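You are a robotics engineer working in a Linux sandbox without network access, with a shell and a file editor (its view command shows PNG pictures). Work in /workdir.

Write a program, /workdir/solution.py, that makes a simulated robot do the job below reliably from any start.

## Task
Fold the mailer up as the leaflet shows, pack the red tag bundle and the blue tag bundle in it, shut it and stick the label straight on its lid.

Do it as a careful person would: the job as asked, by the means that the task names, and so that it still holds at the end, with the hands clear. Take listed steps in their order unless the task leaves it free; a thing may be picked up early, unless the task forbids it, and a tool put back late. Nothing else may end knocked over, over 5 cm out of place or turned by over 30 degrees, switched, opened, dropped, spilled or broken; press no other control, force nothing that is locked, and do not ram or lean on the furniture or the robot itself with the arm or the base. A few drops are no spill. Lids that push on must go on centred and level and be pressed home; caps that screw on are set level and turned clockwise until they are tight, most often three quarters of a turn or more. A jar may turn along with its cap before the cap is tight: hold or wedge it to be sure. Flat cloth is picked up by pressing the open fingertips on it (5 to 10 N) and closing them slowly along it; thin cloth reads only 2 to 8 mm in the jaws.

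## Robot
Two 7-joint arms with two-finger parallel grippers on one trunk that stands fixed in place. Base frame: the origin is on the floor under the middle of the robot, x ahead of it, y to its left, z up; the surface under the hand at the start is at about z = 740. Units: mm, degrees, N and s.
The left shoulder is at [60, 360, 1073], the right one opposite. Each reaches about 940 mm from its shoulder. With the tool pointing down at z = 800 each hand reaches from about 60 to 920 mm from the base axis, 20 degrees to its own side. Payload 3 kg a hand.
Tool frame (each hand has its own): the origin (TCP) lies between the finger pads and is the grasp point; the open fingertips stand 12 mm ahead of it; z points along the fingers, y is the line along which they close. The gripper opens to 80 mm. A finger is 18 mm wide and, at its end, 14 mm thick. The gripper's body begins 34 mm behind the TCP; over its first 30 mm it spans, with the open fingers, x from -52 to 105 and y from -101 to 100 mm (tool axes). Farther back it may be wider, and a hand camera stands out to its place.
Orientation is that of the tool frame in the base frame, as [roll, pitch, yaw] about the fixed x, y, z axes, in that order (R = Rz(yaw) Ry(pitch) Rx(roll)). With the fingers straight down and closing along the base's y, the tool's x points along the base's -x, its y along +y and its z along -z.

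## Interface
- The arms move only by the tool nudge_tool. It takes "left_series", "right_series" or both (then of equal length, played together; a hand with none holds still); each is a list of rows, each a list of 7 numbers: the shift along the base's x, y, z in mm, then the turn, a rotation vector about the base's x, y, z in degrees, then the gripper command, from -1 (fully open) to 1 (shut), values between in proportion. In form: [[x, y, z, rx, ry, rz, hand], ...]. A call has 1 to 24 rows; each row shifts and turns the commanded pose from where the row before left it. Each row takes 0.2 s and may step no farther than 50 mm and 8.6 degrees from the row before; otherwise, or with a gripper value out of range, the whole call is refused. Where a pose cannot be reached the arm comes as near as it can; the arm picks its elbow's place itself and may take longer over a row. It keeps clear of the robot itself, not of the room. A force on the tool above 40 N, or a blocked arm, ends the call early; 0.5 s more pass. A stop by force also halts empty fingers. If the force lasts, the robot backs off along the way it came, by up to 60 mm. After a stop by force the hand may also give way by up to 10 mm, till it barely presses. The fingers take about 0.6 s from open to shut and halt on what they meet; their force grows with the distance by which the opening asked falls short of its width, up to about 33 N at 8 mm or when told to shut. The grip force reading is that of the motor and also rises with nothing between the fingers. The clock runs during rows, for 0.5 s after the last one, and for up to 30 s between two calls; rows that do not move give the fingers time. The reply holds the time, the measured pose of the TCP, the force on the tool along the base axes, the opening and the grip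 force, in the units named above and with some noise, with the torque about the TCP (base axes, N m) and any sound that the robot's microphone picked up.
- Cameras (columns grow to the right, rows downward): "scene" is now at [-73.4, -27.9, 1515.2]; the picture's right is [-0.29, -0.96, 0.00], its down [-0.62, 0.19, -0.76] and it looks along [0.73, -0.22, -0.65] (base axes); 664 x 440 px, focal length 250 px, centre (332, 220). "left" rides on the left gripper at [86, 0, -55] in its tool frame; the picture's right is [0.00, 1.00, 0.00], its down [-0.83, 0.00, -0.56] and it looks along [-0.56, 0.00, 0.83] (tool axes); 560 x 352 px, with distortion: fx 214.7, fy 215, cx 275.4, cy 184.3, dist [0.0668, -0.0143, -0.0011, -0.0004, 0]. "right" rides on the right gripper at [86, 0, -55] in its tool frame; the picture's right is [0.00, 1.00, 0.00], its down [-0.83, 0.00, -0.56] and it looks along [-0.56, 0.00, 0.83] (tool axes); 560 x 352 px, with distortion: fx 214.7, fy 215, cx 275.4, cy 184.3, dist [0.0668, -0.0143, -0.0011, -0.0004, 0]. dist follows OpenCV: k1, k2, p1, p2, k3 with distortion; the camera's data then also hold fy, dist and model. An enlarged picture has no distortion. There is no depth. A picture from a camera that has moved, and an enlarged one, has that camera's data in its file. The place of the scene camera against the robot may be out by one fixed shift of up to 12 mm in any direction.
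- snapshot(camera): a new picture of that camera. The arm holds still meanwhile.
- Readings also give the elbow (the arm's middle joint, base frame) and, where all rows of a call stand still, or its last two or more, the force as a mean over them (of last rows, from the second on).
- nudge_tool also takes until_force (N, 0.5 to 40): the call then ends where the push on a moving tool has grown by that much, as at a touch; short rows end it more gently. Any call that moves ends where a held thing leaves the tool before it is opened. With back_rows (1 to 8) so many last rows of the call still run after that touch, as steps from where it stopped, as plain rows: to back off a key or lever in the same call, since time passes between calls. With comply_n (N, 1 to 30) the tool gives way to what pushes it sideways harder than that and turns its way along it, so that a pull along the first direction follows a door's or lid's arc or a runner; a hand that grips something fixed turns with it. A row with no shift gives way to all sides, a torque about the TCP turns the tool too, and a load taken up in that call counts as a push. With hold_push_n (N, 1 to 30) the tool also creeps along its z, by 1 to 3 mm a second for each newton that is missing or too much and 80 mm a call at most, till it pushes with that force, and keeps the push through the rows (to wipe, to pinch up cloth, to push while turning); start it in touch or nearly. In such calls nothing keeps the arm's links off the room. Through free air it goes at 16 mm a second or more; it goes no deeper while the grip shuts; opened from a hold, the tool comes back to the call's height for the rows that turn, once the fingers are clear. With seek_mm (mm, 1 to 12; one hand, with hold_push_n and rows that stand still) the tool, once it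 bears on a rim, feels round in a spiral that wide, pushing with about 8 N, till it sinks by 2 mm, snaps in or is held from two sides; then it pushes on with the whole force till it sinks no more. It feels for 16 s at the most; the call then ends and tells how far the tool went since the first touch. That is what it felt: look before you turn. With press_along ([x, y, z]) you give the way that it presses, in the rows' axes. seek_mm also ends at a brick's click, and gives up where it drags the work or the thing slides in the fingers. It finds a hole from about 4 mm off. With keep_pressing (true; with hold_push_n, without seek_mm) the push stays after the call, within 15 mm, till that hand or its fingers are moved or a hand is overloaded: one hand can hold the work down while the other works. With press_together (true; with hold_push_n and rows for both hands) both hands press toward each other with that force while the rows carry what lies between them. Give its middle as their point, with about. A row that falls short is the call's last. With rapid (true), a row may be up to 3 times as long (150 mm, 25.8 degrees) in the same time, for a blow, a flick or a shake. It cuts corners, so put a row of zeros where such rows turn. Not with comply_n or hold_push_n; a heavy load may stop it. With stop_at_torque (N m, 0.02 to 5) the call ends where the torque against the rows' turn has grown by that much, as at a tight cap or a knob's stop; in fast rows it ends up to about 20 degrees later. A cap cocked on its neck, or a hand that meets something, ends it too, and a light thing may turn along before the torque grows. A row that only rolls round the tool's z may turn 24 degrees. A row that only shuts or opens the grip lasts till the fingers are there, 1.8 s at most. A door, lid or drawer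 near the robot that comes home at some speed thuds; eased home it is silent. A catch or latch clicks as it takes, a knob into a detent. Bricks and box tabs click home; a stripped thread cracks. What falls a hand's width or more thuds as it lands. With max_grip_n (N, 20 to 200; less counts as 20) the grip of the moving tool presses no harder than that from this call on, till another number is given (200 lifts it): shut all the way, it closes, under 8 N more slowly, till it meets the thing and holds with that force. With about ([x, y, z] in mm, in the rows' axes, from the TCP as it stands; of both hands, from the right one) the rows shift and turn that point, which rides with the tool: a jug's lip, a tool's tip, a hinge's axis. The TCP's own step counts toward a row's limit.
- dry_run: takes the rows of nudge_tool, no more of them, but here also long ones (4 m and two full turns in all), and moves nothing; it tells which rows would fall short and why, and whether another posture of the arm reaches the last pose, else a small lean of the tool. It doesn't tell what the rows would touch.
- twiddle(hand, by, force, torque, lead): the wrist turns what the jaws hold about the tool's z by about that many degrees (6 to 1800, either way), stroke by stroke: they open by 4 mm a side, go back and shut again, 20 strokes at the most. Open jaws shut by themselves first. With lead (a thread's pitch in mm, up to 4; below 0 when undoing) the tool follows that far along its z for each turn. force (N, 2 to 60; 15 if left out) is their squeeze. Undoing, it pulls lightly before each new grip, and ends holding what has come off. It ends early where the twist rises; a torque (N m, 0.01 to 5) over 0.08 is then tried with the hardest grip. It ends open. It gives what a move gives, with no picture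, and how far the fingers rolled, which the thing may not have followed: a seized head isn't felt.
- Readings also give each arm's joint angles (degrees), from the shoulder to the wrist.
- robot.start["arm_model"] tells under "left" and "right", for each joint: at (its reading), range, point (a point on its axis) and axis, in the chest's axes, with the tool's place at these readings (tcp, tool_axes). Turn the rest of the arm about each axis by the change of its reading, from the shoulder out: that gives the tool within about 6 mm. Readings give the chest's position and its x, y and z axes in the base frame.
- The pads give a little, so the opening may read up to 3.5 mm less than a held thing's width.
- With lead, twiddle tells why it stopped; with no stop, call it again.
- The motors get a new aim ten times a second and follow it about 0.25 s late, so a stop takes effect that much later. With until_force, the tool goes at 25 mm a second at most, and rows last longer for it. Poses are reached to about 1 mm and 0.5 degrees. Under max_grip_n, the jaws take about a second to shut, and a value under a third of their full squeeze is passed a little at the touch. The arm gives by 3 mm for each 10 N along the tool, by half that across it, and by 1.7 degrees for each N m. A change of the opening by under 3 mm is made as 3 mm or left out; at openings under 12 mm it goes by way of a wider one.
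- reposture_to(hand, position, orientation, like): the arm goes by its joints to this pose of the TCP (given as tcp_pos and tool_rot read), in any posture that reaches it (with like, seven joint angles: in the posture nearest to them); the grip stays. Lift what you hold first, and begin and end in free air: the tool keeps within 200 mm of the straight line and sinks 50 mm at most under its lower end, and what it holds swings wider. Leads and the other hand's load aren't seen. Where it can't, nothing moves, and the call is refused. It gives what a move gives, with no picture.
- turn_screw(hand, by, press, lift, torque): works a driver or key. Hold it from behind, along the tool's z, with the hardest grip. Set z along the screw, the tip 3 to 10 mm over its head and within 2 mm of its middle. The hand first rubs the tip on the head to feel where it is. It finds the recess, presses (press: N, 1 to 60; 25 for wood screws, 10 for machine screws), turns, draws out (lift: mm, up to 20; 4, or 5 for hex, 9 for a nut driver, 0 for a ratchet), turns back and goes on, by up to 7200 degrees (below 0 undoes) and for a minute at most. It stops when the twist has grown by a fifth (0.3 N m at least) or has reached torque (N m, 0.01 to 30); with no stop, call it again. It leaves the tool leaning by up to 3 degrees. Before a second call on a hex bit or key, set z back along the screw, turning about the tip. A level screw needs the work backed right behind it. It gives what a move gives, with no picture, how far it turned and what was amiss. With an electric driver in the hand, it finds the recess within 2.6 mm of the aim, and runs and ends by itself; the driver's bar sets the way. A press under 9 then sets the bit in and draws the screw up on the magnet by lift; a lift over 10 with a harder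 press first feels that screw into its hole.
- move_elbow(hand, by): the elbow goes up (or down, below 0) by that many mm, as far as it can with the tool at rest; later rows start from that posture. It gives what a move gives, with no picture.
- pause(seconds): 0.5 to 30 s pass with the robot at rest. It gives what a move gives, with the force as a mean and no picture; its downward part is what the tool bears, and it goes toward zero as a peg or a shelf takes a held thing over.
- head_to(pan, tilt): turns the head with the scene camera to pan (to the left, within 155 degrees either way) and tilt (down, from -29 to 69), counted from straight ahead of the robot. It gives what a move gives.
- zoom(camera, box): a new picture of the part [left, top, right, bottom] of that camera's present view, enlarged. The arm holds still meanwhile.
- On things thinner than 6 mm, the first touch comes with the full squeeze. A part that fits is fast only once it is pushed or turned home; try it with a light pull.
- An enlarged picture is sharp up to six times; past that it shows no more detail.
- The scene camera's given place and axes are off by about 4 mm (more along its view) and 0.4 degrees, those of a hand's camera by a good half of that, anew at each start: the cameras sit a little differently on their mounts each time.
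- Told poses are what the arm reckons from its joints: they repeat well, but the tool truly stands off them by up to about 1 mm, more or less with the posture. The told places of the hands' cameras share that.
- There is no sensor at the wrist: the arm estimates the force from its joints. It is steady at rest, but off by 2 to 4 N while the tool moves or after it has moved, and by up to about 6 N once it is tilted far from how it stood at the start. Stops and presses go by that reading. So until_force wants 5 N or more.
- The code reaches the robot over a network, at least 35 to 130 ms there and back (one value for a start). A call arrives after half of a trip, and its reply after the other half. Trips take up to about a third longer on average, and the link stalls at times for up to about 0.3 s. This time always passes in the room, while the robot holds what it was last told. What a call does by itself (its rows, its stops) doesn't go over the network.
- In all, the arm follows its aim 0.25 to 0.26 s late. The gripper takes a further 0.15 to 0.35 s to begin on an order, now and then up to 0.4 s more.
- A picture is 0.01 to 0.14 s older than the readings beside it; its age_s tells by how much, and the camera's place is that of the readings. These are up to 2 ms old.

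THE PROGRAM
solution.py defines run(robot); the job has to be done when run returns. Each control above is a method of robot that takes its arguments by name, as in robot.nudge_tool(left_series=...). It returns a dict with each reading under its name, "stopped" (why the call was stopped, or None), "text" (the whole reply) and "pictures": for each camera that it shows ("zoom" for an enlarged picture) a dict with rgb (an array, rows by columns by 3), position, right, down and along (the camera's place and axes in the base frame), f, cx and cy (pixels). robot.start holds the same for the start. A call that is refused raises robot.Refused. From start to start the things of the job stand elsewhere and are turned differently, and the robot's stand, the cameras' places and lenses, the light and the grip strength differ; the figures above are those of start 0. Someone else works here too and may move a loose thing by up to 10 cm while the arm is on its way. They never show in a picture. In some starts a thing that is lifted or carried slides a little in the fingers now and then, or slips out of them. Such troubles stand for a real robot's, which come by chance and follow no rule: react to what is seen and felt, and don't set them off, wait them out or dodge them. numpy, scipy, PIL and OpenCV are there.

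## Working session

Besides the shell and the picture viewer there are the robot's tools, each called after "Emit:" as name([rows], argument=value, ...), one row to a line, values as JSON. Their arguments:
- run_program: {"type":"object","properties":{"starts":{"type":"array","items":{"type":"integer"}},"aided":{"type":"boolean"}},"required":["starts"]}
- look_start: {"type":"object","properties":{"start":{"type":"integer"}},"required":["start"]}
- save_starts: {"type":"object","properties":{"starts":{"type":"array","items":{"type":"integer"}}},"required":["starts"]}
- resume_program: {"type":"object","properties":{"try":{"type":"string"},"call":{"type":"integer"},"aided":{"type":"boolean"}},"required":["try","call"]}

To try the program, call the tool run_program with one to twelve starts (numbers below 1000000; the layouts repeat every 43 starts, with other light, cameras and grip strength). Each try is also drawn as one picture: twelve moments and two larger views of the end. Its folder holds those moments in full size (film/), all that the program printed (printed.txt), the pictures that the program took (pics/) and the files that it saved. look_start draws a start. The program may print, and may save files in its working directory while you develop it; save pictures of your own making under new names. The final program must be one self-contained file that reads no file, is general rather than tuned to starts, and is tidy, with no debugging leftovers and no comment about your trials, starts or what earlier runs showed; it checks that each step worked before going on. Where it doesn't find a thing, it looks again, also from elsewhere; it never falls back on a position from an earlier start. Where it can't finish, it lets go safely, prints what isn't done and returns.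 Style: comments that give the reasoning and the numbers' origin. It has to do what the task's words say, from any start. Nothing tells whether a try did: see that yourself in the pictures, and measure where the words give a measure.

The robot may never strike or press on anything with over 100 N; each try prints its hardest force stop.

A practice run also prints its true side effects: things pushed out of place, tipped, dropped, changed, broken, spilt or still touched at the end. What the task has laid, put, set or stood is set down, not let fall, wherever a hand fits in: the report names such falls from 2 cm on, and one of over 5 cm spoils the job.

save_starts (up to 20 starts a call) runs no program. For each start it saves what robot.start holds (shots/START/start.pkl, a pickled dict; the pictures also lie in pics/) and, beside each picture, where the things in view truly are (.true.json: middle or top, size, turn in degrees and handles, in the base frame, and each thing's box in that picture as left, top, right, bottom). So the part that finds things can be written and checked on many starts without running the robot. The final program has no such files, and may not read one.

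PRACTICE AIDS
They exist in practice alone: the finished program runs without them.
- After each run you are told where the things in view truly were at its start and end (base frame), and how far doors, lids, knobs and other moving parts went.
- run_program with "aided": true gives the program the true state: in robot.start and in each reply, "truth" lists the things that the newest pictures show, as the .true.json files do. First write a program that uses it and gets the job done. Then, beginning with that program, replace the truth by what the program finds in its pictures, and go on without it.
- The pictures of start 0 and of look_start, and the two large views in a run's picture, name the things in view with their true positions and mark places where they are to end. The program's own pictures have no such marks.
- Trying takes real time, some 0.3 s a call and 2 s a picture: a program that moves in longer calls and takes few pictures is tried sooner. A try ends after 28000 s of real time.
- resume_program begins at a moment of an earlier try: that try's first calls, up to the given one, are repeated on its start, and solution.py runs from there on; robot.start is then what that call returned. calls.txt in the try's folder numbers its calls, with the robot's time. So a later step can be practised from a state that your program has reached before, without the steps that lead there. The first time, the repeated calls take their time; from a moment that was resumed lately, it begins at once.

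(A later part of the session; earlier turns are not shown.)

```bash
cd /workdir; cat src/b_card.py | head -0; cat src/c_vision.py
```

```text
# ------------------------------------------------------------------ seeing

class View:
    """A picture, its camera and what its colours say."""

    def __init__(self, data, mount=np.zeros(6)):
        self.data, self.mount = data, mount
        self.height, self.width = data['rgb'].shape[:2]
        self.rgb = cv2.GaussianBlur(data['rgb'].astype(np.float32), (0, 0), .7)
        r, g, b = np.moveaxis(self.rgb + 6, 2, 0)      # the 6 quiets the grain in dark places
        # Log ratios to green do not change with the light's strength. Typical (red, blue): table (-0.33, -0.27),
        # card (0.2, -0.33), red tags (1.1, 0.1), blue tags (-0.4, 0.42), paper (0.02, -0.03).
        red, blue = np.log(r / g), np.log(b / g)
        self.value = self.rgb.max(2)
        green = (red < -.12) & (blue < 0) & (self.value > 30)
        if green.mean() > .02:      # the well-lit part of the table tells the camera's colour cast
            green &= g >= np.median(g[green])
            red, blue = red - np.median(red[green]) - .33, blue - np.median(blue[green]) - .27
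        self.table = (red < -.09) & (blue < -.07) & (blue > -.57) & (self.value > 15)
        self.card = (red > .02) & (red < .7) & (blue < -.16) & (self.value > 25)
        self.red = (red > .55) & (blue > -.2)
        self.blue = (blue > .24) & (red < -.05) & (self.value > 45)
        self.paper = (abs(red - .04) < .18) & (abs(blue) < .15) & (self.value > 85)
        self.warmth = r - g

    def camera(self, mount=None):
        """Place and axes of the camera, set right by `mount`: a shift and a turn (degrees) in its own axes."""
        mount = self.mount if mount is None else mount
        axes = np.array([self.data[k] for k in ('right', 'down', 'along')], float)
        return (self.data['position'] + mount[:3] @ axes,
                Rotation.from_rotvec(np.radians(mount[3:])).as_matrix() @ axes)

    def project(self, points, mount=None):
        """Pixels of base points; those behind or far beside the camera land well outside the picture."""
        place, axes = self.camera(mount)
        x, y, z = np.moveaxis((points - place) @ axes.T, -1, 0)
        x, y = x / np.maximum(z, 1), y / np.maximum(z, 1)
        if self.data.get('dist') is not None:
            k1, k2, p1, p2, k3 = self.data['dist']
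            r2 = np.minimum(x * x + y * y, 3)
            scale = 1 + r2 * (k1 + r2 * (k2 + r2 * k3))
            cx, cy = np.clip(x, -2, 2), np.clip(y, -2, 2)
            x, y = (x * scale + 2 * p1 * cx * cy + p2 * (r2 + 2 * cx * cx),
                    y * scale + 2 * p2 * cx * cy + p1 * (r2 + 2 * cy * cy))
        f = self.data['f']
        return np.stack([self.data['cx'] + f * x, self.data['cy'] + self.data.get('fy', f) * y], -1)

    @staticmethod
    def sample(image, pixels):
        return ndimage.map_coordinates(image.astype(np.float32), [pixels[..., 1], pixels[..., 0]], order=1)

    def cover(self, polygons):
        """The pixels that these faces cover."""
        mask = np.zeros((self.height, self.width), np.uint8)
        for polygon in polygons:
            rim = np.concatenate([np.linspace(a, b, 4, endpoint=False) for a, b in zip(polygon, np.roll(polygon, -1, 0))])
            cv2.fillPoly(mask, [np.round(np.clip(self.project(rim), -2e4, 2e4) * 16).astype(np.int32)], 1, shift=4)
        return mask

    def from_above(self, image, z=0.0):
        """The image as it lies on the level z above the table, on the grid MAP."""
        return self.sample(image, self.project(MAP + Z * z))


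CELL = 3.0          # mm; about one pixel of the scene camera on the table
MAP = np.stack([*np.meshgrid(np.arange(150, 1100, CELL), np.arange(-750, 700, CELL), indexing='ij')], -1)
MAP = np.dstack([MAP, np.full(MAP.shape[:2], TABLE)])


def search(view, score, shape, folds, guess, reach, swing):
    """The place within `reach` mm and `swing` degrees of the guess where the shape covers most of `score`."""
    points = shape.place(shape.inside, Frame(0, 0, 0), folds) - Z * TABLE
    while reach > 3:
        shifts = np.linspace(-reach, reach, 2 * int(np.clip(reach / 22, 4, 20)) + 1)
        shifts = np.array([(guess.x + x, guess.y + y, TABLE) for x in shifts for y in shifts])
        turns = np.linspace(-swing, swing, 2 * int(np.clip(swing / 10, 3, 18)) + 1)
        means = np.array([view.sample(score, view.project(
            shifts[:, None] + points @ Frame(0, 0, guess.yaw + a).axes.T)).mean(1) for a in turns])
        # Near-equal places are averaged, because the points keep off the border and so leave some play.
        a, k = np.unravel_index(means.argmax(), means.shape)
        close = np.argwhere(means >= means.max() - .002)
        close = close[(abs(close[:, 0] - a) <= 2) & (np.linalg.norm(shifts[close[:, 1]] - shifts[k], axis=1) < 25)]
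        guess = Frame(*shifts[close[:, 1], :2].mean(0), guess.yaw + turns[close[:, 0]].mean())
        reach, swing = 1.2 * (shifts[1, 1] - shifts[0, 1]), 1.2 * (turns[1] - turns[0])
    return guess, means.max()


def match_border(view, shape, frame, folds, colours, reach):
    """Pair the shape's outline in the picture with steps from the thing's colour to its ground's.

    Gives the border rows that found a step within `reach` pixels, the step's pixel and the way across it.
    """
    thing, ground, contrast = colours(view)
    rows = shape.border
    pixels = view.project(shape.place(rows, frame, folds))
    along = view.project(shape.place(np.c_[rows[:, 0], rows[:, 1:4] + rows[:, 4:]], frame, folds)) - pixels
    across = along[:, ::-1] * (1, -1) / np.maximum(np.linalg.norm(along, axis=1), 1e-6)[:, None]
    cover = view.cover(shape.polygons(frame, folds))
    ahead, behind = view.sample(cover, pixels + 1.6 * across), view.sample(cover, pixels - 1.6 * across)
    across *= np.sign(behind - ahead)[:, None]
    keep = (abs(ahead - behind) > .6) & (abs(pixels - (view.width / 2, view.height / 2)) <
                                         (view.width / 2 - 6, view.height / 2 - 6)).all(1)
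    rows, pixels, across = rows[keep], pixels[keep], across[keep]
    offsets = np.arange(-reach - 5, reach + 5.1, .5)
    line = pixels[:, None] + offsets[:, None] * across[:, None]
    thing, ground, contrast = (view.sample(image, line) for image in (thing, ground, contrast))
    # At each offset: the thing 2 to 5 pixels inward, its ground as far outward, and the level midway between.
    count = len(offsets) - 20
    inward = lambda a: np.mean([a[:, k:k + count] for k in range(0, 7, 2)], 0)
    outward = lambda a: np.mean([a[:, k:k + count] for k in range(14, 21, 2)], 0)
    level = contrast[:, 10:-10] - (inward(contrast) + outward(contrast)) / 2
    good = (inward(thing) > .6) & (outward(ground) > .6)
    crossing = good[:, :-1] & (level[:, :-1] > 0) & (level[:, 1:] <= 0)
    offsets = offsets[10:-11] + .5 * level[:, :-1] / np.maximum(level[:, :-1] - level[:, 1:], 1e-6)
    nearest = np.where(crossing, abs(offsets), np.inf).argmin(1)
    offsets, found = offsets[np.arange(len(rows)), nearest], crossing.any(1)
    return rows[found], (pixels + offsets[:, None] * across)[found], across[found]


def card_on_table(view):
    return view.card, view.table, view.warmth


class Fit:
    """A shape laid on its outline in some views.

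    `loose` gives, for each fold to be measured along with the place, how many degrees its guess may be off.
    With `mounts` (one camera name for each view) those cameras' mounting errors are solved for too.
    """

    def __init__(self, views, shape, frame, folds=None, loose=None, colours=card_on_table,
                 reaches=(12, 6, 3, 2), mounts=()):
        folds, loose, names = folds or {}, loose or {}, sorted(set(mounts))
        start = np.array([frame.x, frame.y, frame.yaw, *(folds[k] for k in loose), *np.zeros(6 * len(names))])
        # A hand camera is said to be off by about 2 mm and 0.25 degrees.
        spread = np.array([30, 30, 15, *loose.values(), *[2, 2, 3, .25, .25, .25] * len(names)])

        def unpack(state):
            self.frame = Frame(*state[:3])
            self.folds = {**folds, **dict(zip(loose, state[3:]))}
            self.mounts = dict(zip(names, state[3 + len(loose):].reshape(-1, 6)))
            for view, name in zip(views, mounts):
                view.mount = self.mounts[name]

        def misses(state):
            unpack(state)
            return np.concatenate([
                ((view.project(shape.place(rows, self.frame, self.folds)) - pixels) * across).sum(1)
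                for view, (rows, pixels, across) in zip(views, pairs)])

        state = start
        for reach in reaches:
            unpack(state)
            pairs = [match_border(view, shape, self.frame, self.folds, colours, reach) for view in views]
            # Neighbouring points err alike, so each counts for less than its half pixel of scatter suggests.
            state = optimize.least_squares(
                lambda s: np.r_[misses(s) / 2, (s - start) / spread], state,
                loss='soft_l1', f_scale=reach / 8, x_scale=spread, max_nfev=12).x
        close = abs(misses(state)) < 1.2
        parts = np.concatenate([rows[:, 0] for rows, _, _ in pairs]).astype(int)
        self.support = int(close.sum())
        self.seen = dict(zip(PANELS, np.bincount(parts[close], minlength=len(PANELS))))
        # The share of the thing's surface where the ground shows instead: near zero if the fit is right.
        inside = shape.place(shape.inside, self.frame, self.folds)
        self.bare = max(view.sample(colours(view)[1], view.project(inside)).mean() for view in views)


def patches(mask):
    """(frame, length, width) of each patch of a mask on the grid MAP; the frame's x runs along the length."""
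    mask = cv2.morphologyEx(mask.astype(np.uint8), cv2.MORPH_CLOSE, np.ones((5, 5), np.uint8))   # closes over print
    mask = cv2.morphologyEx(mask, cv2.MORPH_OPEN, np.ones((3, 3), np.uint8))
    labels, count = ndimage.label(mask)
    for k in range(1, count + 1):
        (x, y), (a, b), yaw = cv2.minAreaRect(MAP[labels == k][:, :2].astype(np.float32))
        yield Frame(x, y, yaw + 90 * (b > a)), max(a, b) + CELL, min(a, b) + CELL


def see_edge(view):
    """x of the table's front edge, which runs square to the robot; None if too little of it shows."""
    green = ndimage.binary_erosion(view.from_above(view.table) > .5, np.ones((5, 1)), origin=(-2, 0))
    in_view = view.from_above(np.ones_like(view.table)) > .5
    columns = [k for k in np.flatnonzero(green.any(0)) if abs(MAP[0, k, 1]) < 500
               and in_view[max(green[:, k].argmax() - 4, 0), k]]
    if len(columns) < 40:
        return None
    # Things that hang over the edge or hide it only ever put the first green farther off.
    x = np.percentile(MAP[green[:, columns].argmax(0), 0, 0], 25) - CELL / 2
    # From in front, the green begins at the foot of the top's front face.
    place = view.camera()[0]
    return x + max(x - place[0], 0) * TOP_THICKNESS / (place[2] - TABLE)


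def see_leaflet(view, edge):
    """x of the nearest point of the leaflet, the one white patch much larger than the label; or infinity."""
    before_robot = (MAP[..., 0] > edge + 100) & (abs(MAP[..., 1]) < 320)
    labels, count = ndimage.label(ndimage.binary_opening((view.from_above(view.paper) > .5) & before_robot, np.ones((3, 3))))
    return min([np.inf, *(MAP[labels == k][:, 0].min() for k in range(1, count + 1)
                          if (labels == k).sum() * CELL ** 2 > 12000)])


def see_bundles(view, colour, edge):
    """Frames of the patches on the table that have a bundle's colour and size, the likeliest first."""
    found = [(abs(length - 92) + abs(width - 39), frame) for frame, length, width
             in patches(view.from_above(getattr(view, colour), BUNDLE_HEIGHT) > .5)
             if 60 < length < 112 and 25 < width < 56 and frame.x > edge - 20]
    return [fit_bundle(view, colour, frame, BUNDLE_HEIGHT).frame for _, frame in sorted(found, key=lambda f: f[0])]


def fit_bundle(view, colour, frame, z, loose=None):
    mask = getattr(view, colour)
    channel = view.rgb[..., 0 if colour == 'red' else 2]
    return Fit([view], BUNDLE, frame, {'z': z, 'tip': 0}, loose,
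               lambda v: (mask, ~mask, channel - v.rgb[..., 1]), (12, 6, 3))


def fit_label(view, frame, z):
    return Fit([view], LABEL, frame, {'z': z}, None,
               lambda v: (v.paper, ~v.paper, v.rgb.min(2)), (8, 4, 2))


def see_label(view):
    """Frame of the label, with its free end toward -y; or None. It is the white patch on a near-black block."""
    dark = view.from_above(view.value, FEEDER_HEIGHT) < .45 * np.median(view.value[view.table])
    best, most = None, .4
    for frame, length, width in patches(view.from_above(view.paper, FEEDER_HEIGHT) > .5):
        for yaw in (frame.yaw - 90, frame.yaw + 90) * (62 < length < 112 and 45 < width < 100):
            guess = Frame(frame.x, frame.y, yaw)
            # The block's top shows beside the label's fixed half and beyond that end.
            own = guess.to_own(MAP)
            top = (abs(own[..., 0]) < 50) & (abs(own[..., 1] - 40) < 40) & ((abs(own[..., 0]) > 36) | (own[..., 1] > 50))
            if top.any() and dark[top].mean() > most:
                best, most = guess, dark[top].mean()
    return best and fit_label(view, best, FEEDER_HEIGHT).frame


def see_blank(view, edge):
    """Fit of the flat blank, wherever it lies on the table; or None."""
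    # The floor is as brown as the card, so what lies before the edge counts neither for nor against a place.
    rim = [(edge, y) for y in np.linspace(-900, 900, 25)] + [(1500, 900), (1500, -900)]
    top = view.cover([np.array([(x, y, TABLE) for x, y in rim])])
    score = view.card * top - view.table.astype(float)
    frame, share = search(view, score, MAILER, {}, Frame(edge + 190, -50, 0), 380, 180)
    fit = Fit([view], MAILER, frame)
    return fit if share > .4 and fit.support > 120 and fit.bare < .04 else None
```

```bash
cd /workdir; cat dev/s2.py | cut -c1-260; echo ------; cat dev/s3.py | cut -c1-260; ls runs | tail -8
```

```text
XA=50; XB=-50; WALL=90
def front_pinch(G,th,w=0,h=0,beta=0):
    return Flap(G(XA,54-108*cs(beta)[0],h+108*cs(beta)[1]),G.d(0,1),G.d(1,0)).arc(46 if beta>10 else 47,th,th-90,w)
def places(b,xe):
    b.xe=xe; b.H=Fr([490+(xe-285)*.35,0],-22); b.W=Fr([590,50],-72)
def front_wall(b,M):
    b.M=M; F=Flap(M(XA,54,0),M.d(0,1),M.d(1,0)); L=165; w=46; rho=-27; K=58
    hold=lambda z,y=88:(M(-48,y,z),tool(M,(0,-1),(0,1),35),80)
    hook=lambda th,out=0:F.arc(L+out,th,rho,w,-w/2,TIP-15)
    posture(b,'left',hold(200,140),[-22,56,50,105,-25,72,30]); posture(b,'right',up(hook(-1,out=25),170),[15,40,40,133,-105,40,52]); mark(b,'above',hs='')
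    b.move(right=[hook(-1,out=25)]*2,left=[hold(26)]*2); b.sync()
    b.move(right=[hook(-1)]*2,left=[hold(13)]*2,step=6); mark(b,'held')
    b.move(right=[hook(t) for t in lin(-1,K,3)]); mark(b,'kink','right')
    pin=lambda beta,w=0:front_pinch(M,90+rho,w,beta=beta)
    b.move(right=[pin(K-2,20),pin(K-2),pin(K-2),pin(K-2)]); mark(b,'pinch','right'); wait(b,3)
    b.move(right=[pin(t) for t in lin(K-2,30,5)])
    b.move(left=[hold(40,98),hold(200,140),(HOME['left'][0],)]); mark(b,'let go',hs='')
    G=Fr([max(M.c[0],b.xe+110),M.c[1]],M.yaw); b.M=G
    b.move(right=[front_pinch(G,70,beta=30)]+[front_pinch(G,70,beta=t) for t in lin(30,3,5)]+[front_pinch(G,70,beta=t) for t in lin(3,0,.75)],step=15); mark(b,'down','right','r')
    b.move(right=[front_pinch(G,t) for t in lin(70,126,5)]); mark(b,'126','right','r')
    b.move(right=[front_pinch(G,t) for t in lin(126,80,6)]); mark(b,'80','right','r')
    b.M=H=b.H; b.move(right=[front_pinch(Fr(G.c+(H.c-G.c)*t,G.yaw+(H.yaw-G.yaw)*t),80,h=1) for t in lin(0,1,.08)],step=20); mark(b,'turned','right','r')
def front_over(b,G,top=170):
    b.M=G
    def tip(t,x=-20,w=30,r=42):
        return Flap(G(x,-54,0),G.d(0,1),G.d(1,0)).pose(-r*cs(t)[0]-1.25*cs(t)[1],1.25+r*cs(t)[1]-1.25*cs(t)[0],0,w,-w/2,TIP)
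    b.move(right=[front_pinch(G,75)]+[front_pinch(G,75,30)]*3+[tip(62,XA),tip(62)]); mark(b,'tip','right')
    b.move(right=[tip(t) for t in [*lin(62,125,6),*lin(125,152,3)]]); mark(b,'top','right')
    for t in lin(152,top,6): b.move(right=[tip(t-3),tip(t),tip(t)]); mark(b,'top%d'%t,'right','r',name='top%d'%t)
    wait(b,4); mark(b,'waited','right','r')
    b.move(right=[tip(t) for t in lin(top,72,7)]+[front_pinch(G,86,30)]); mark(b,'sprung','right')
    b.move(right=[front_pinch(G,86)]*4); mark(b,'pinch','right')
def tuck_pinch(G,th,w=0,h=0,back=0,lag=0,s=1,pitch=25):
    F=Flap(G(s*XB,54,h),G.d(0,-1),G.d(-s,0))
    e=162*np.array([-cs(th)[0],cs(th)[1]])+(40+back)*np.array([-cs(th-lag)[0],cs(th-lag)[1]])
    return F.pose(e[0],e[1]+1.25,th-lag-90,w,pitch=pitch)
def back_wall(b,t0=24,top=149):
    b.M=G=b.H; W=b.W
    tp=lambda *a,**k:tuck_pinch(*a,pitch=6,**k)
    posture(b,'left',up(tp(G,t0,80,back=60,lag=-15),120),[10,40,0,110,60,90,-60]); mark(b,'ready','left',name='c0')
    b.move(left=[tp(G,t0,80,back=60,lag=-10),tp(G,t0,80,lag=-10)]); b.move(left=[tp(G,t0,0,lag=-10)]*4); mark(b,'pinch')
    if b.last['left_gripper_width']<2: raise Abort
    front_over(b,G)
    b.move(left=[tp(G,t,h=-1,lag=np.interp(t,[t0,36],[-10,0])) for t in lin(t0,55,4)]); mark(b,'55','left')
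    way=[(Fr(G.c+(W.c-G.c)*t*t,G.yaw+(W.yaw-G.yaw)*t),55+35*t) for t in lin(0,1,.07)]; b.M=W
    b.move(left=[tp(F,t) for F,t in way],right=[front_pinch(F,86,h=1) for F,t in way],step=20); mark(b,'carried','right'); wait(b,2)
    b.move(left=[tp(W,83,h=-1),tp(W,76,h=-2,lag=-7)]); mark(b,'eased','right')
    p,R,_=front_pinch(W,86)
    b.move(right=[(p,R,0)]+[(p,R,40)]*3+[(p-R[:,2]*45,)]); mark(b,'free','right')
    flap=lambda z:(W(180,0,z),tool(W,(1,0),(1,0),0),56)
    b.move(right=[flap(100),flap(24)]); b.sync(['right']); b.move(right=[flap(12)]*2,step=4); mark(b,'flap','right')
    at=lambda t:tp(W,t,h=0,lag=np.interp(t,[76,90,100,top],[-7,0,0,14]))
    b.move(left=[at(t) for t in lin(76,top,5)]); mark(b,'over','right'); wait(b,4)
    b.move(left=[at(t) for t in lin(top,WALL,5)]); mark(b,'back','right')
    b.move(left=[tp(W,WALL,30)]*3+[holder(W,1,30)]); mark(b,'loose','right')
    b.move(left=[holder(W,1)]*4+[holder(W,1,h=-1)]); mark(b,'held','right')
    b.move(right=[flap(30),flap(150)]); mark(b,'flap off','right',hs='')
def holder(G,s,w=0,h=0): return tuck_pinch(G,90.5,w,h,lag=-3.5,s=s)
def ear(G,s,back,wall,th,r,h,w,e=0,t=0,yaw=None,pitch=0,cam=1):
    "the tool point (e along the closing line toward the ear's outer side, t toward the tip) lies r from the hinge and h up it"
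    k=1 if back else -1
    v=G.d(0,k*cs(wall)[0],cs(wall)[1]); n=G.d(0,-k*cs(wall)[1],cs(wall)[0]); x=G.d(s,0)
    along=lambda a:x*cs(a)[0]+n*cs(a)[1]
    yaw=th if yaw is None else yaw
    R=frame(-v*cs(pitch)[0]-along(yaw)*cs(pitch)[1],cam*along(yaw))
    c=G(85*s,54*k,1.25)+v*h+along(th)*r
    return c-along(yaw-90)*e-R[:,2]*t,R,w
def back_ear(W,s,th):
    f=lambda a,v:np.interp(th,a,v); w=f([0,20,60,90,130],[80,62,72,72,28])
    return ear(W,s,True,88,th,f([0,90,130],[42,43,42]),f([0,20,45],[24,32,36]),w,e=w/2-f([90,130],[1.25,7]),t=8,yaw=np.clip(th,0,90),pitch=f([0,20,45,60,90,130],[34,37,27,20,19,22]))
def ears(b,s,F=87):
    W=b.M=b.W; h='right' if s>0 else 'left'; go=lambda l,**k:b.move(**{h:l},**k)
    push=lambda th:back_ear(W,s,th)
    p,R,w=push(-18); out=(p+W.d(60*s,0,45),R,w)
    posture(b,h,up(out,120),[10,45,20,110,-30,70,-40]); go([out,push(-18)]); b.sync([h]); mark(b,'behind',h)
    go([push(t) for t in lin(-18,128,6)]); mark(b,'back ear',h); wait(b,4)
    go([push(t) for t in lin(128,70,10)]+[(push(70)[0]+W.d(10*s,-30,90),)]); mark(b,'out',h,h[0])
    pin=lambda th,w=0,hh=38:ear(W,s,False,F+3,th,35,hh,w,cam=-1)
    go([pin(0,76,120),pin(0,76)]); go([pin(0)]*4); mark(b,'pinch',h,h[0])
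    go([pin(t) for t in lin(0,132,7)]); mark(b,'front ear',h); wait(b,4)
    go([pin(t) for t in lin(132,86,7)]+[pin(86,30)]*3+[pin(86,30,110)]); mark(b,'ears',h)
------
def side(b,s):
    W=b.M=b.W; h,o=('right','left')[::s]; go=lambda l,**k:b.move(**{h:l},**k); hold=lambda l,**k:b.move(**{o:l},**k)
    F=Flap(W(88.3*s,0,0),W.d(-s,0),W.d(0,-1))
    D=24; A=6.5
    hook=lambda x,z,w=76:F.pose(88.3-x,z,-35,w,-w/2,TIP-D)
    posture(b,h,up(hook(234,30),170),[5,40,10,110,-10,50,-10]); mark(b,'over',hs='')
    def tilt(a):
        p,R,w=holder(W,s,h=-.5); Q=rot(W.d(0,-s),a); c=W(-211*s,0,0); return c+Q@(p-c),Q@R,w
    def edge():
        if b.T: print("    edge",W.inv(b.T["mailer %s inner wall"%h]["handles"][0]))
    b.move(**{h:[hook(234,30)],o:[tilt(A)]}); mark(b,'lifted',h); edge()
    go([hook(205,30)]*2,step=8); mark(b,'hooked',h,h[0],name='hook'); edge()
    def lift(t):
        w=np.interp(t,[25,50],[76,24]); return F.arc(120,t,-35,w,-w/2,TIP-D,pitch=np.interp(t,[30,70],[0,10]))
    b.move(**{o:[tilt(a) for a in lin(A,0,1.5)]+[holder(W,s,h=-1)],h:[lift(t) for t in np.linspace(16,24,6)]}); mark(b,'lowered',h)
    go([lift(t) for t in lin(24,82,4)]); mark(b,'raised',h); wait(b,3)
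    go([lift(t) for t in lin(82,42,8)]); p,R,_=lift(38); go([(p,R,50),(p-R[:,2]*40,),]); mark(b,'sprung',h,h[0])
def roll(b,s):
    W=b.M=b.W; h,o=('right','left')[::s]; go=lambda l,**k:b.move(**{h:l},**k); w=50
    F=Flap(W(88.3*s,-8,0),W.d(-s,0),W.d(0,-1)); back=w/2+14
    def push(t,out=0):
        return F.pose(-104*cs(t)[0]-1.25*cs(t)[1]-np.interp(t,[35,75],[14,0])-out,1.25+104*cs(t)[1],-30,w,back,TIP,pitch=8)
    def over(a):
        d=np.interp(a,[0,90],[47,58]); return F.pose(d*cs(a)[1]-1.25*cs(a)[0],58.25+d*cs(a)[0]+1.25*cs(a)[1],np.interp(a,[0,80],[-30,0]),w,back,TIP,pitch=np.interp(a,[40,90],[8,4]))
    go([up(push(38,35),70),push(38,35)]); b.sync([h]); mark(b,'behind',h,h[0])
    go([push(t) for t in lin(34,90,5)]); mark(b,'upright',h,name='r0')
    go([over(a) for a in lin(0,45,7)]); mark(b,'45',h,name='r1')
    go([over(a) for a in lin(45,90,7)]); mark(b,'90',h,name='r2')
    dn=lambda z,w=w,x=-5:F.pose(x,z,0,w,-w/2,TIP,pitch=4)
    go([dn(42),dn(42,w,-3),dn(24,w,-3)],step=4); mark(b,'down',h,name='r3')
    go([dn(20,38,-2)]*2+[dn(18,26,-2)]*2); mark(b,'26',h,h[0],name='r4')
    if b.last[h+'_gripper_width']>30: raise Abort
    dn=lambda z,rho,w=15:F.pose(-1.25,z,rho,w,-w/2,TIP-41)
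    go([dn(59,0)]*4); go([dn(55,0)]*2+[dn(55,6.5)]*2,turn=1); mark(b,'rolled',h,h[0])
    go([dn(z,5) for z in(53,51,49,47,47,47)]); mark(b,'pressed',h,h[0])
    go([dn(60,3)]*2+[dn(61,3,24)]*3+[wall_grip(W,s,24)]); mark(b,'off',h,h[0],name='r6')
def wall_grip(G,s,w=0,z=44,y=-8):
    return G(85*s,y,z),frame(-Z,G.d(0,-1)),w
def between(A,B,t): return Fr(A.c+(B.c-A.c)*t,A.yaw+(B.yaw-A.yaw)*t)
def let_go_tuck(b,G,s):
    o=('right','left')[::s][1]; p,R,_=holder(G,s)
    b.move(**{o:[(p,R,40)]*3+[(p-R[:,2]*50,),(p-R[:,2]*50+G.d(-150*s,0,20),)]})
def take_tuck(b,G,s):
    o=('right','left')[::s][1]; p,R,_=holder(G,s,h=1)
    posture(b,o,(p-R[:,2]*50+G.d(-60*s,0,10),R),[21,15,2,124,38,26,-82])
    b.move(**{o:[(p-R[:,2]*50,R,60),(p,R,60)]}); b.move(**{o:[(p,R,0)]*4+[holder(G,s,h=-1)]}); mark(b,'tuck',o,o[0])
def switch(b):
    W=b.W; W2=Fr([W.c[0],-W.c[1]],-180-W.yaw)
    b.move(right=[wall_grip(W,1)]*4); let_go_tuck(b,W,1); mark(b,'wall','right')
    b.M=b.W=W2; b.move(right=[wall_grip(between(W,W2,t),1) for t in lin(0,1,.1)]); mark(b,'moved','right','r')
    b.move(right=[wall_grip(W2,1,30)]*3+[wall_grip(W2,1,30,90),(W2(150,-60,200),)])
    take_tuck(b,W2,-1)
089_start9
090_start9
091_start9
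092_start9
093_start9
094_start9
095_start9
096_start9
```

```bash
cd /workdir; for r in 077 079 096; do echo == $r; cat runs/${r}_*/printed.txt | cut -c1-220 | head -60; done
```

```text
== 077
   ! ['stopped in row 2 (right hand): the held thing left the tool; the commanded pose is now the measured one']
9 r 85.7,-7.4,30.3 e0.6,0.6,0.9 F0.8,-1.0,3.8 w9.5 g4
   BW=89 FW=86 LBE=-1.1 L=4.3 RBE=90 RFE=90 RIW=105 RLW=-1.4 ROW=90 RWT=76 TF=0.8 @592,51,742 y-72 t0
   ! ['heard: click, click']
z15 r 85.9,-7.3,29.8 e0.8,0.7,2.4 F0.9,-2.7,4.4 w9.6 g5
   BW=89 FW=87 LBE=-1.1 L=4.3 RBE=90 RFE=90 RIW=100 RLW=-1.4 ROW=90 RWT=80 TF=0.8 @593,51,742 y-72 t0
z13 r 85.6,-6.9,28.2 e0.5,1.1,2.8 F0.8,-1.2,6.1 w9.5 g4
   BW=89 FW=88 LBE=-1.1 L=4.2 RBE=90 RFE=90 RIW=100 RLW=-1.4 ROW=90 RWT=80 TF=0.8 @593,51,742 y-72 t0
z10 r 85.3,-6.7,27.3 e0.2,1.3,4.9 F1.2,-2.6,11.0 w9.5 g4
   BW=89 FW=88 LBE=-1.1 L=4.2 RBE=90 RFE=90 RIW=100 RLW=-1.4 ROW=90 RWT=80 TF=0.8 @593,51,742 y-72 t0
z7 r 85.2,-6.3,27.3 e0.1,1.7,7.9 F2.0,-5.2,16.3 w9.5 g4
   BW=89 FW=88 LBE=-1.1 L=4.2 RBE=90 RFE=90 RIW=100 RLW=-1.4 ROW=90 RWT=81 TF=0.8 @593,51,742 y-72 t0
z4 r 85.5,-5.9,26.3 e0.4,2.1,9.9 F3.1,-6.3,20.5 w9.6 g5
   BW=89 FW=88 LBE=-1.1 L=4.2 RBE=90 RFE=90 RIW=92 RLW=-1.4 ROW=90 RWT=89 TF=0.7 @593,52,742 y-72 t0
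waited r 85.4,-5.4,26.2 e0.3,2.6,9.8 F1.6,-2.8,19.1 w9.6 g4
   BW=89 FW=88 LBE=-1.1 L=4.2 RBE=90 RFE=90 RIW=91 RLW=-1.4 ROW=90 RWT=89 @594,52,742 y-72 t0
off r 85.3,-7.6,102.0 e0.2,0.4,-0.4 F0.6,0.3,0.6 w29.6 g0
   BW=90 FW=88 LBE=-1.1 L=3.2 RBE=90 RFE=89 RIW=91 RLW=-1.4 ROW=90 RWT=88 TF=1.2 @593,51,742 y-72 t0
== 079
15 l -82.2,-8.0,30.9 e-0.1,0.0,0.5 F-1.7,1.7,3.8 w16.6 g12
   BW=89 FW=88 LBE=90 LFE=90 LIW=95 LLW=-1.4 LOW=90 LWT=75 L=3.5 RLW=-1.4 TF=0.8 @592,-51,741 y-108 t0
press l -82.1,-7.8,30.8 e-0.1,0.2,4.4 F-1.9,-3.6,11.8 w16.3 g12
   BW=89 FW=88 LBE=90 LFE=90 LIW=96 LLW=-1.4 LOW=90 LWT=74 L=3.8 RLW=-1.4 @592,-51,741 y-108 t0
   ! ['heard: click, click', 'stopped in row 7 (left hand): the held thing left the tool; the commanded pose is now the measured one']
r4 l -84.1,-7.7,26.9 e-0.1,0.3,1.0 F1.7,0.7,3.6 w15.0 g0
   BW=90 FW=89 LBE=90 LFE=90 LIW=99 LLW=-1.4 LOW=90 LWT=80 L=3.5 RLW=-1.4 @592,-53,742 y-108 t0
r6 l -85.1,-7.8,27.2 e0.0,0.2,1.4 F1.3,0.1,3.4 w15.0 g0
   BW=90 FW=89 LBE=90 LFE=90 LIW=99 LLW=-1.4 LOW=90 LWT=80 L=3.2 RLW=-1.4 TF=0.7 @592,-52,742 y-108 t0
r7 l -85.8,-7.0,27.0 e-0.0,1.0,1.3 F1.1,-1.4,4.7 w15.1 g1
   BW=90 FW=89 LBE=90 LFE=90 LIW=99 LLW=-1.4 LOW=90 LWT=81 L=3.4 RLW=-1.4 @593,-52,742 y-108 t0
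r9 l -86.2,-7.2,27.0 e0.4,0.8,1.4 F1.7,0.1,4.9 w15.4 g1
   BW=90 FW=89 LBE=90 LFE=90 LIW=99 LLW=-1.4 LOW=90 LWT=82 L=3.1 RLW=-1.4 TF=0.7 @592,-52,742 y-108 t0
r10 l -86.3,-7.5,27.0 e1.1,0.5,1.5 F3.3,1.9,3.6 w15.4 g2
   BW=90 FW=89 LBE=90 LFE=90 LIW=99 LLW=-1.4 LOW=90 LWT=82 L=2.8 RLW=-1.4 TF=0.9 @592,-51,742 y-108 t0
home l -83.7,-6.8,25.6 e1.4,1.2,5.8 F3.4,-3.8,14.5 w15.0 g0
   BW=90 FW=89 LBE=90 LFE=90 LIW=92 LLW=-1.4 LOW=90 LWT=88 L=2.9 RLW=-1.4 TF=1.0 @592,-52,742 y-108 t0
off l -78.5,-8.3,50.7 e-0.9,-0.3,-0.7 F0.1,0.3,1.4 w24.0 g0
   BW=90 FW=89 LBE=90 LFE=90 LIW=91 LLW=-1.4 LOW=90 LWT=88 L=2.9 RLW=-1.4 TF=0.8 @592,-52,742 y-108 t0
== 096
  > t04 r [69.4 -8.3 72.3] e[ 0.1 -0.3  0.4] F[2.2 1.2 2. ] w50.3 
       BW=89 FW=85 L=5 RBE=90 RFE=90 RIW=10 ROW=90 RWT=82 @1.1,7.3,-0.9 t0
  > t06 r [77.  -7.4 31. ] e[-0.3  0.6  0.6] F[1.5 0.2 3.6] w25.6 
       BW=90 FW=86 L=5 RBE=90 RFE=90 RIW=59 ROW=90 RWT=99 @-0.4,8.9,-0.9 t0
   !168 ['stopped in row 4 (right hand): the held thing left the tool; the commanded pose is now the measured one']
  > t07 r [82.7 -7.7 30.7] e[0.6 0.3 0.3] F[ 4.3 -0.7  1. ] w15.4 
       BW=90 FW=86 L=4 RBE=89 RFE=89 RIW=99 ROW=89 RWT=74 @-0.4,8.9,-0.9 t0
  > t08 r [83.5 -6.5 27.9] e[-1.8  1.5  2.2] F[-0.4 -0.1  4.5] w16.6 
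       BW=90 FW=86 L=4 RBE=90 RFE=90 RIW=101 ROW=90 RWT=71 @0.5,8.5,0.1 t0
  > t09 r [83.8 -6.1 27.6] e[-0.8  1.9  9.7] F[ 3.5 -7.2 21.3] w16.2 
       BW=90 FW=86 L=4 RBE=90 RFE=89 RIW=101 ROW=89 RWT=72 @0.5,8.5,0.1 t0
  > t10 r [83.8 -7.1 44.4] e[-1.2  0.9  0.4] F[-0.7 -1.4 -0.2] w24.1 
       BW=91 FW=86 L=3 RBE=89 RFE=89 RIW=86 ROW=88 RWT=72 @2.7,8.8,0.1 t0
176 roll_side r
```

```bash
cd /workdir; for r in 075 076 078; do echo == $r; cat runs/${r}_*/printed.txt | cut -c1-200 | tail -32; done; ls runs/078_*/ | head -20; grep -n "def MAIN\|def run" -A12 runs/078_*/solution.py 2>/dev/null | tail -30
```

```text
== 075
   BW=89 FW=87 LBE=-1.2 L=5.0 RBE=132 RFE=-38 @592,50,742 y-72 t0
out r 78.2,-29.4,137.4 e0.3,-0.4,0.7 F0.9,0.8,0.8 w72.4 g0
   BW=90 FW=87 LBE=-1.2 L=4.3 RBE=75 RFE=-38 TF=-0.9 @595,51,742 y-72 t0
pinch r 120.5,-52.8,40.0 e0.5,-0.1,0.8 F-0.4,-0.4,0.5 w2.8 g40
   BW=88 FW=91 LBE=-1.1 L=3.9 RBE=75 RLW=-4.3 TF=1.2 @590,50,742 y-72 t0
front ear l -53.1,50.4,205.3 e-3.0,1.7,1.7 F-4.9,0.1,5.8 w3.2 g40 | r 62.6,-31.1,40.3 e5.5,0.6,1.8 F11.7,1.9,1.5 w3.1 g40
   BW=84 FW=90 LFE=-38 L=4.8 RBE=75 RFE=134 RLW=-1.4 ROW=0.9 TF=4.5 @583,49,743 y-68 t1
ears l -50.4,49.4,204.1 e-0.3,0.7,0.5 F-2.0,1.1,3.1 w2.8 g40 | r 88.2,-16.2,111.8 e0.8,-1.0,1.8 F0.5,0.9,0.7 w29.8 g0
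   BW=88 FW=90 LBE=-1.1 L=4.7 RBE=75 RFE=78 RLW=-1.4 ROW=0.9 TF=0.9 @590,51,742 y-72 t0
lifted l -70.7,50.1,206.9 e0.7,0.3,1.4 F1.7,1.3,7.6 w2.8 g40 | r 213.4,-0.2,37.6 e-0.0,-0.2,-0.1 F1.4,1.8,1.0 w59.8 g0
   BW=88 FW=90 LBE=-1.1 L=4.5 RBE=75 RFE=78 RLW=-1.4 ROW=0.9 TF=1.3 @589,56,749 y-72 t4
hooked r 183.4,-0.8,52.9 e0.0,-0.8,0.2 F1.8,2.1,-0.5 w59.9 g0
   BW=88 FW=90 LBE=-1.0 L=4.5 RBE=75 RFE=78 RLW=-1.4 ROW=1.5 TF=1.3 @588,56,749 y-72 t4
lowered l -50.1,50.7,204.1 e-0.1,0.9,2.0 F-1.8,2.7,6.6 w2.8 g40 | r 183.2,-0.9,52.7 e-0.2,-0.9,-0.0 F1.2,2.3,-0.8 w59.8 g0
   BW=88 FW=90 LBE=-1.0 L=4.4 RBE=75 RFE=78 RIW=1.0 RLW=-1.4 RWT=1.2 TF=1.6 @591,51,742 y-72 t0
raised l -50.2,50.6,203.7 e-0.2,0.8,1.6 F-2.8,1.4,5.2 w2.8 g40 | r 94.8,-0.3,126.1 e0.0,-0.3,-0.4 F2.0,-0.6,-0.2 w23.8 g0
   BW=88 FW=90 LBE=-1.0 L=4.4 RBE=75 RFE=78 RIW=1.0 RLW=-1.4 RWT=1.2 TF=1.5 @592,51,742 y-72 t0
sprung r 183.2,-1.6,110.2 e0.4,-0.5,-0.8 F0.9,2.7,0.8 w49.8 g0
   BW=88 FW=90 LBE=-1.0 L=4.4 RBE=75 RFE=78 RIW=1.0 RLW=-1.4 RWT=1.2 TF=1.3 @592,50,742 y-72 t0
behind r 259.4,-8.4,56.1 e0.0,0.0,0.0 F1.6,2.0,0.6 w49.8 g0
   BW=88 FW=90 LBE=-1.0 L=4.3 RBE=75 RFE=78 RIW=1.0 RLW=-1.4 RWT=1.2 TF=1.3 @593,50,742 y-72 t0
upright l -50.1,50.6,203.0 e-0.1,0.8,0.9 F-0.9,0.5,4.2 w2.8 g40 | r 128.7,-8.0,96.6 e-0.8,0.0,0.1 F1.0,2.1,0.3 w49.8 g0
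   BW=88 FW=90 LBE=-1.0 L=4.3 RBE=75 RFE=78 RIW=1.0 RLW=-1.4 RWT=1.2 TF=1.4 @592,50,742 y-72 t0
45 l -50.1,50.6,203.0 e-0.1,0.8,0.9 F-1.6,0.2,6.4 w2.8 g40 | r 92.5,-7.5,99.8 e-0.3,0.5,0.3 F1.7,0.5,0.5 w49.8 g0
   BW=88 FW=90 LBE=-1.0 L=4.3 RBE=75 RFE=78 RIW=1.0 RLW=-1.4 RWT=1.2 TF=1.5 @592,50,742 y-72 t0
90 l -50.1,50.6,203.0 e-0.1,0.8,0.9 F-1.0,0.5,5.2 w2.8 g39 | r 68.5,-8.0,72.3 e-0.8,0.0,0.4 F0.7,-0.4,-1.2 w49.8 g0
   BW=88 FW=90 LBE=-1.0 L=4.3 RBE=75 RFE=78 RIW=1.0 RLW=-1.4 RWT=1.2 TF=1.6 @591,50,742 y-72 t0
down l -50.1,49.9,203.0 e-0.1,0.1,0.9 F-0.3,0.6,5.2 w2.8 g40 | r 66.0,-2.7,55.3 e-0.3,5.3,18.9 F4.2,-1.2,33.9 w50.3 g2
   BW=88 FW=93 LFE=-38 L=4.3 RBE=75 RFE=79 RIW=1.0 RLW=-1.4 RWT=1.2 TF=1.6 @591,50,741 y-72 t0
   ! ['stopped in row 2 (right hand): the force on the tool passed its limit at 43 N (the readings are from after the stop); the commanded pose is now the measured one']
ABORT l -50.2,51.2,203.3 e0.0,0.0,0.0 F0.2,0.8,2.5 w2.8 g40 | r 71.8,-0.8,54.9 e0.0,0.0,0.0 F0.2,0.7,3.3 w38.3 g0
 l q[20, 15, 2, 124, 37, 26, -82] el[211, 300, 1357] r q[28, 39, 4, 107, -11, 30, 23] el[289, -232, 1267]
== 076
    edge [192.9   4.6  33. ]
hooked r 166.8,0.5,41.8 e-0.4,0.5,-0.5 F0.9,0.1,1.9 w75.8 g0
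   BW=85 FW=90 L=3.0 RBE=75 RFE=78 RLW=-1.4 ROW=0.8 @592,58,756 y-72 t7
    edge [192.9   4.6  33. ]
lowered l -49.9,50.2,204.7 e0.1,0.4,2.6 F-1.8,1.8,8.4 w2.8 g40 | r 159.5,0.1,62.0 e-0.6,0.1,-0.4 F3.1,1.9,1.2 w76.0 g1
   BW=89 FW=90 L=4.2 RBE=75 RFE=78 RIW=8.0 RLW=-1.4 ROW=15 RWT=9.2 TF=0.9 @593,52,742 y-72 t1
raised l -49.6,50.1,203.7 e0.4,0.3,1.6 F-3.3,1.0,5.1 w2.8 g40 | r 88.7,0.1,117.7 e0.2,0.1,0.2 F3.2,1.3,0.3 w23.8 g1
   BW=88 FW=84 L=6.2 RBE=89 RFE=89 RIW=5.8 RLW=-1.4 ROW=86 RWT=6.6 @593,51,742 y-72 t0
sprung r 179.2,-0.8,112.1 e0.1,0.6,-0.3 F1.0,0.9,1.0 w49.6 g0
   BW=88 LBE=-1.1 L=5.4 RBE=84 RFE=80 RIW=1.4 RLW=-1.4 ROW=44 RWT=1.4 @593,49,742 y-72 t0
behind r 258.4,-8.3,55.7 e0.0,0.0,0.0 F0.1,2.2,1.7 w49.6 g0
   BW=88 LBE=-1.1 L=5.2 RBE=84 RFE=80 RIW=1.4 RLW=-1.4 ROW=43 RWT=1.4 @593,49,742 y-72 t0
upright l -49.2,50.1,203.3 e0.8,0.3,1.2 F0.7,1.1,4.9 w2.8 g40 | r 129.6,-7.5,97.0 e0.1,0.5,0.5 F0.9,0.9,0.4 w49.6 g0
   BW=88 FW=83 L=5.0 RBE=89 RFE=89 RIW=3.1 RLW=-1.4 ROW=89 RWT=3.9 TF=0.9 @592,50,742 y-72 t0
45 l -49.6,50.1,203.2 e0.4,0.3,1.1 F-1.9,1.7,5.2 w2.8 g40 | r 93.4,-7.9,100.3 e0.6,0.1,0.8 F4.2,-0.1,1.5 w49.4 g0
   BW=88 FW=83 L=4.9 RBE=90 RFE=90 RIW=13 RLW=-1.4 ROW=90 RWT=35 TF=0.8 @592,50,742 y-73 t0
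90 l -49.4,49.9,203.2 e0.6,0.1,1.1 F-1.0,1.5,4.9 w2.8 g40 | r 69.3,-8.0,72.6 e0.0,-0.0,0.7 F1.2,0.4,1.6 w49.4 g0
   BW=88 FW=83 L=4.6 RBE=90 RFE=90 RIW=11 RLW=-1.4 ROW=90 RWT=81 TF=1.0 @592,50,741 y-72 t0
down l -49.3,50.0,203.1 e0.7,0.2,1.0 F-1.0,1.6,5.3 w2.8 g40 | r 66.4,-7.9,37.9 e0.1,0.1,1.5 F2.3,-0.4,3.9 w49.9 g1
   BW=88 FW=84 L=4.5 RBE=90 RFE=90 RIW=37 RLW=-1.4 ROW=90 RWT=93 TF=1.2 @592,50,741 y-72 t0
26 r 78.8,-8.2,29.9 e1.5,-0.2,-0.5 F4.4,-0.1,2.1 w24.6 g3
   BW=88 FW=85 L=4.6 RBE=90 RFE=90 RIW=64 RLW=-1.4 ROW=90 RWT=96 TF=1.0 @592,50,741 y-72 t0
14 r 83.9,-7.6,31.5 e0.6,0.4,1.1 F3.7,-0.5,1.6 w15.0 g6
   BW=89 FW=86 L=4.6 RBE=90 RFE=90 RIW=99 RLW=-1.4 ROW=90 RWT=73 TF=0.9 @593,50,741 y-72 t0
shut l -49.9,50.2,203.0 e0.1,0.4,0.9 F-2.9,2.6,5.7 w2.8 g40 | r 85.9,-7.5,31.4 e0.6,0.5,1.0 F3.2,1.5,5.6 w9.1 g39
   BW=89 FW=86 L=4.8 RBE=90 RFE=90 RIW=111 RLW=-1.4 ROW=90 RWT=69 @593,51,742 y-72 t0
z r 85.9,-7.5,31.4 e0.6,0.5,4.0 F2.1,1.4,7.6 w9.1 g40
   BW=89 FW=86 L=4.7 RBE=90 RFE=90 RIW=111 RLW=-1.4 ROW=90 RWT=69 @593,51,742 y-72 t0
z r 85.9,-7.3,31.3 e0.6,0.7,6.9 F4.5,-3.4,15.6 w9.1 g40
   BW=89 FW=86 L=4.7 RBE=90 RFE=90 RIW=111 RLW=-1.4 ROW=90 RWT=69 @593,51,741 y-72 t0
off l -49.0,50.0,202.8 e1.0,0.2,0.7 F0.1,2.5,4.7 w2.8 g40 | r 83.9,-7.8,102.1 e0.6,0.2,-0.3 F1.3,-0.9,-0.2 w30.1 g0
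   BW=89 FW=86 L=4.7 RBE=86 RFE=83 RIW=63 RLW=-1.4 ROW=50 RWT=53 @594,50,742 y-72 t0
== 078
   BW=89 FW=90 LBE=77 LFE=76 LLW=-1.4 LWT=0.8 L=3.3 RLW=-1.4 RWT=87 TF=1.0 @591,-50,742 y-108 t0
lifted l -195.3,-0.2,42.1 e0.9,-0.2,-0.2 F-1.2,-0.2,-0.7 w76.6 g0 | r 74.9,49.9,220.1 e1.0,0.1,0.5 F-0.5,0.7,-0.1 w2.8 g40
   BW=89 LBE=77 LFE=75 LLW=-1.4 LWT=0.8 L=1.2 RIW=92 RLW=-1.4 RWT=87 TF=-1.0 @600,-55,761 y-108 t8
    edge [-196.9   10.7   44. ]
hooked l -166.9,-0.5,42.4 e0.3,-0.5,0.1 F-0.7,0.2,0.9 w76.6 g0
   BW=89 FW=90 LBE=77 LFE=75 LLW=-1.4 LWT=0.8 L=1.2 RLW=-1.4 RWT=87 TF=-1.0 @600,-55,761 y-108 t8
    edge [-196.9   10.7   44. ]
lowered l -159.7,-0.8,61.9 e0.5,-0.8,-0.5 F-1.5,-2.8,-2.9 w76.6 g0 | r 50.5,49.8,203.7 e0.5,0.0,1.6 F1.0,0.8,2.6 w2.8 g40
   BW=90 FW=90 LBE=77 LFE=76 LIW=8.6 LLW=-1.4 LOW=14 LWT=9.9 L=4.9 RLW=-1.4 RWT=87 TF=-0.7 @596,-51,742 y-108 t0
raised l -89.0,-0.2,117.6 e-0.5,-0.2,0.1 F-3.5,-1.1,1.7 w23.6 g1 | r 50.8,49.4,203.6 e0.8,-0.4,1.5 F-0.2,0.2,3.2 w2.8 g40
   BW=89 FW=88 LBE=89 LFE=89 LIW=5.4 LLW=-1.4 LOW=84 LWT=9.4 L=5.4 RLW=-1.4 RWT=87 @594,-51,742 y-108 t0
sprung l -179.1,-1.6,112.6 e0.0,-0.2,0.2 F-1.2,0.2,-0.5 w49.6 g0
   BW=89 LBE=85 LFE=84 LIW=1.4 LLW=-1.4 LOW=44 LWT=4.6 L=3.4 RBE=90 RLW=-1.4 RWT=87 TF=1.0 @591,-50,742 y-108 t0
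behind l -259.3,-8.3,57.0 e0.0,0.0,0.0 F-0.9,2.0,1.0 w49.6 g0
   BW=89 LBE=85 LFE=84 LIW=1.4 LLW=-1.4 LOW=44 LWT=4.6 L=3.3 RIW=92 RLW=-1.4 RWT=87 TF=1.0 @591,-50,742 y-108 t0
upright l -129.5,-8.1,96.1 e-0.0,-0.1,-0.4 F-1.1,1.4,-0.7 w49.4 g0 | r 50.8,49.3,203.9 e0.8,-0.5,1.8 F0.1,1.9,3.6 w2.8 g40
   BW=89 FW=88 LBE=89 LFE=89 LIW=3.2 LLW=-1.4 LOW=87 LWT=7.2 L=3.2 RLW=-1.4 RWT=87 TF=1.2 @591,-50,742 y-108 t0
45 l -93.1,-8.3,99.3 e-0.2,-0.3,-0.2 F-1.7,0.5,0.8 w49.4 g0 | r 51.5,49.5,203.8 e1.5,-0.3,1.7 F3.1,1.7,2.8 w2.8 g40
   BW=89 FW=88 LBE=90 LFE=90 LIW=12 LLW=-1.4 LOW=90 LWT=34 L=3.2 RLW=-1.4 RWT=87 TF=1.1 @590,-51,742 y-107 t0
90 l -68.1,-8.3,71.6 e1.2,-0.3,-0.3 F-0.7,1.7,2.5 w49.4 g0 | r 51.1,49.3,203.8 e1.1,-0.5,1.7 F2.3,2.1,1.7 w2.8 g40
   BW=89 FW=88 LBE=90 LFE=90 LIW=10 LLW=-1.4 LOW=90 LWT=82 L=3.3 RLW=-1.4 RWT=87 TF=1.0 @590,-50,742 y-108 t0
down l -65.9,-8.6,36.8 e0.4,-0.6,0.4 F-2.1,0.7,3.0 w49.8 g1 | r 50.7,49.3,203.8 e0.7,-0.5,1.7 F1.3,2.1,3.2 w2.8 g40
   BW=89 FW=88 LBE=90 LFE=90 LIW=30 LLW=-1.4 LOW=90 LWT=99 L=3.2 RIW=92 RLW=-1.4 TF=1.1 @591,-50,741 y-108 t0
26 l -77.8,-8.4,30.0 e-0.5,-0.4,-0.4 F-2.7,1.9,1.6 w25.0 g5
   BW=89 FW=88 LBE=90 LFE=90 LIW=60 LLW=-1.4 LOW=90 LWT=99 L=3.5 RLW=-1.4 RWT=87 TF=0.8 @591,-51,741 y-108 t0
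   ! ['stopped in row 5 (left hand): the held thing left the tool; the commanded pose is now the measured one']
9 l -85.5,-8.0,30.9 e-0.4,-0.0,0.5 F0.1,-1.0,-0.1 w9.2 g40
   BW=89 FW=88 LBE=90 LFE=90 LIW=106 LLW=-1.4 LOW=90 LWT=74 L=3.3 RLW=-1.4 RWT=87 TF=1.0 @591,-51,742 y-108 t0
pressed l -84.8,-6.6,30.7 e0.3,1.4,14.3 F-3.9,-11.8,26.3 w9.4 g40
   BW=89 FW=88 LBE=90 LFE=90 LIW=106 LLW=-1.4 LOW=90 LWT=75 L=4.1 RLW=-1.4 RWT=87 @592,-52,742 y-108 t0
off l -85.4,-7.9,44.7 e-0.3,0.1,0.3 F-0.8,0.8,-0.2 w24.2 g0
   BW=89 FW=88 LBE=90 LFE=90 LIW=102 LLW=-1.4 LOW=90 LWT=77 L=3.7 RLW=-1.4 RWT=87 @592,-51,742 y-108 t0
calls.txt
film
film.png
p_hook.pkl
p_hook.png
p_r0.pkl
p_r0.png
p_r1.pkl
p_r1.png
p_r2.pkl
p_r2.png
p_r3.pkl
p_r3.png
p_r4.pkl
p_r4.png
p_r6.pkl
p_r6.png
pics
printed.txt
solution.py
264:def run(robot):
265-    b=Bot(robot); places(b,437); b.M=b.W; b.move(right=[wall_grip(b.W,1,30)]); switch(b); ears(b,-1); side(b,-1); roll(b,-1)
```

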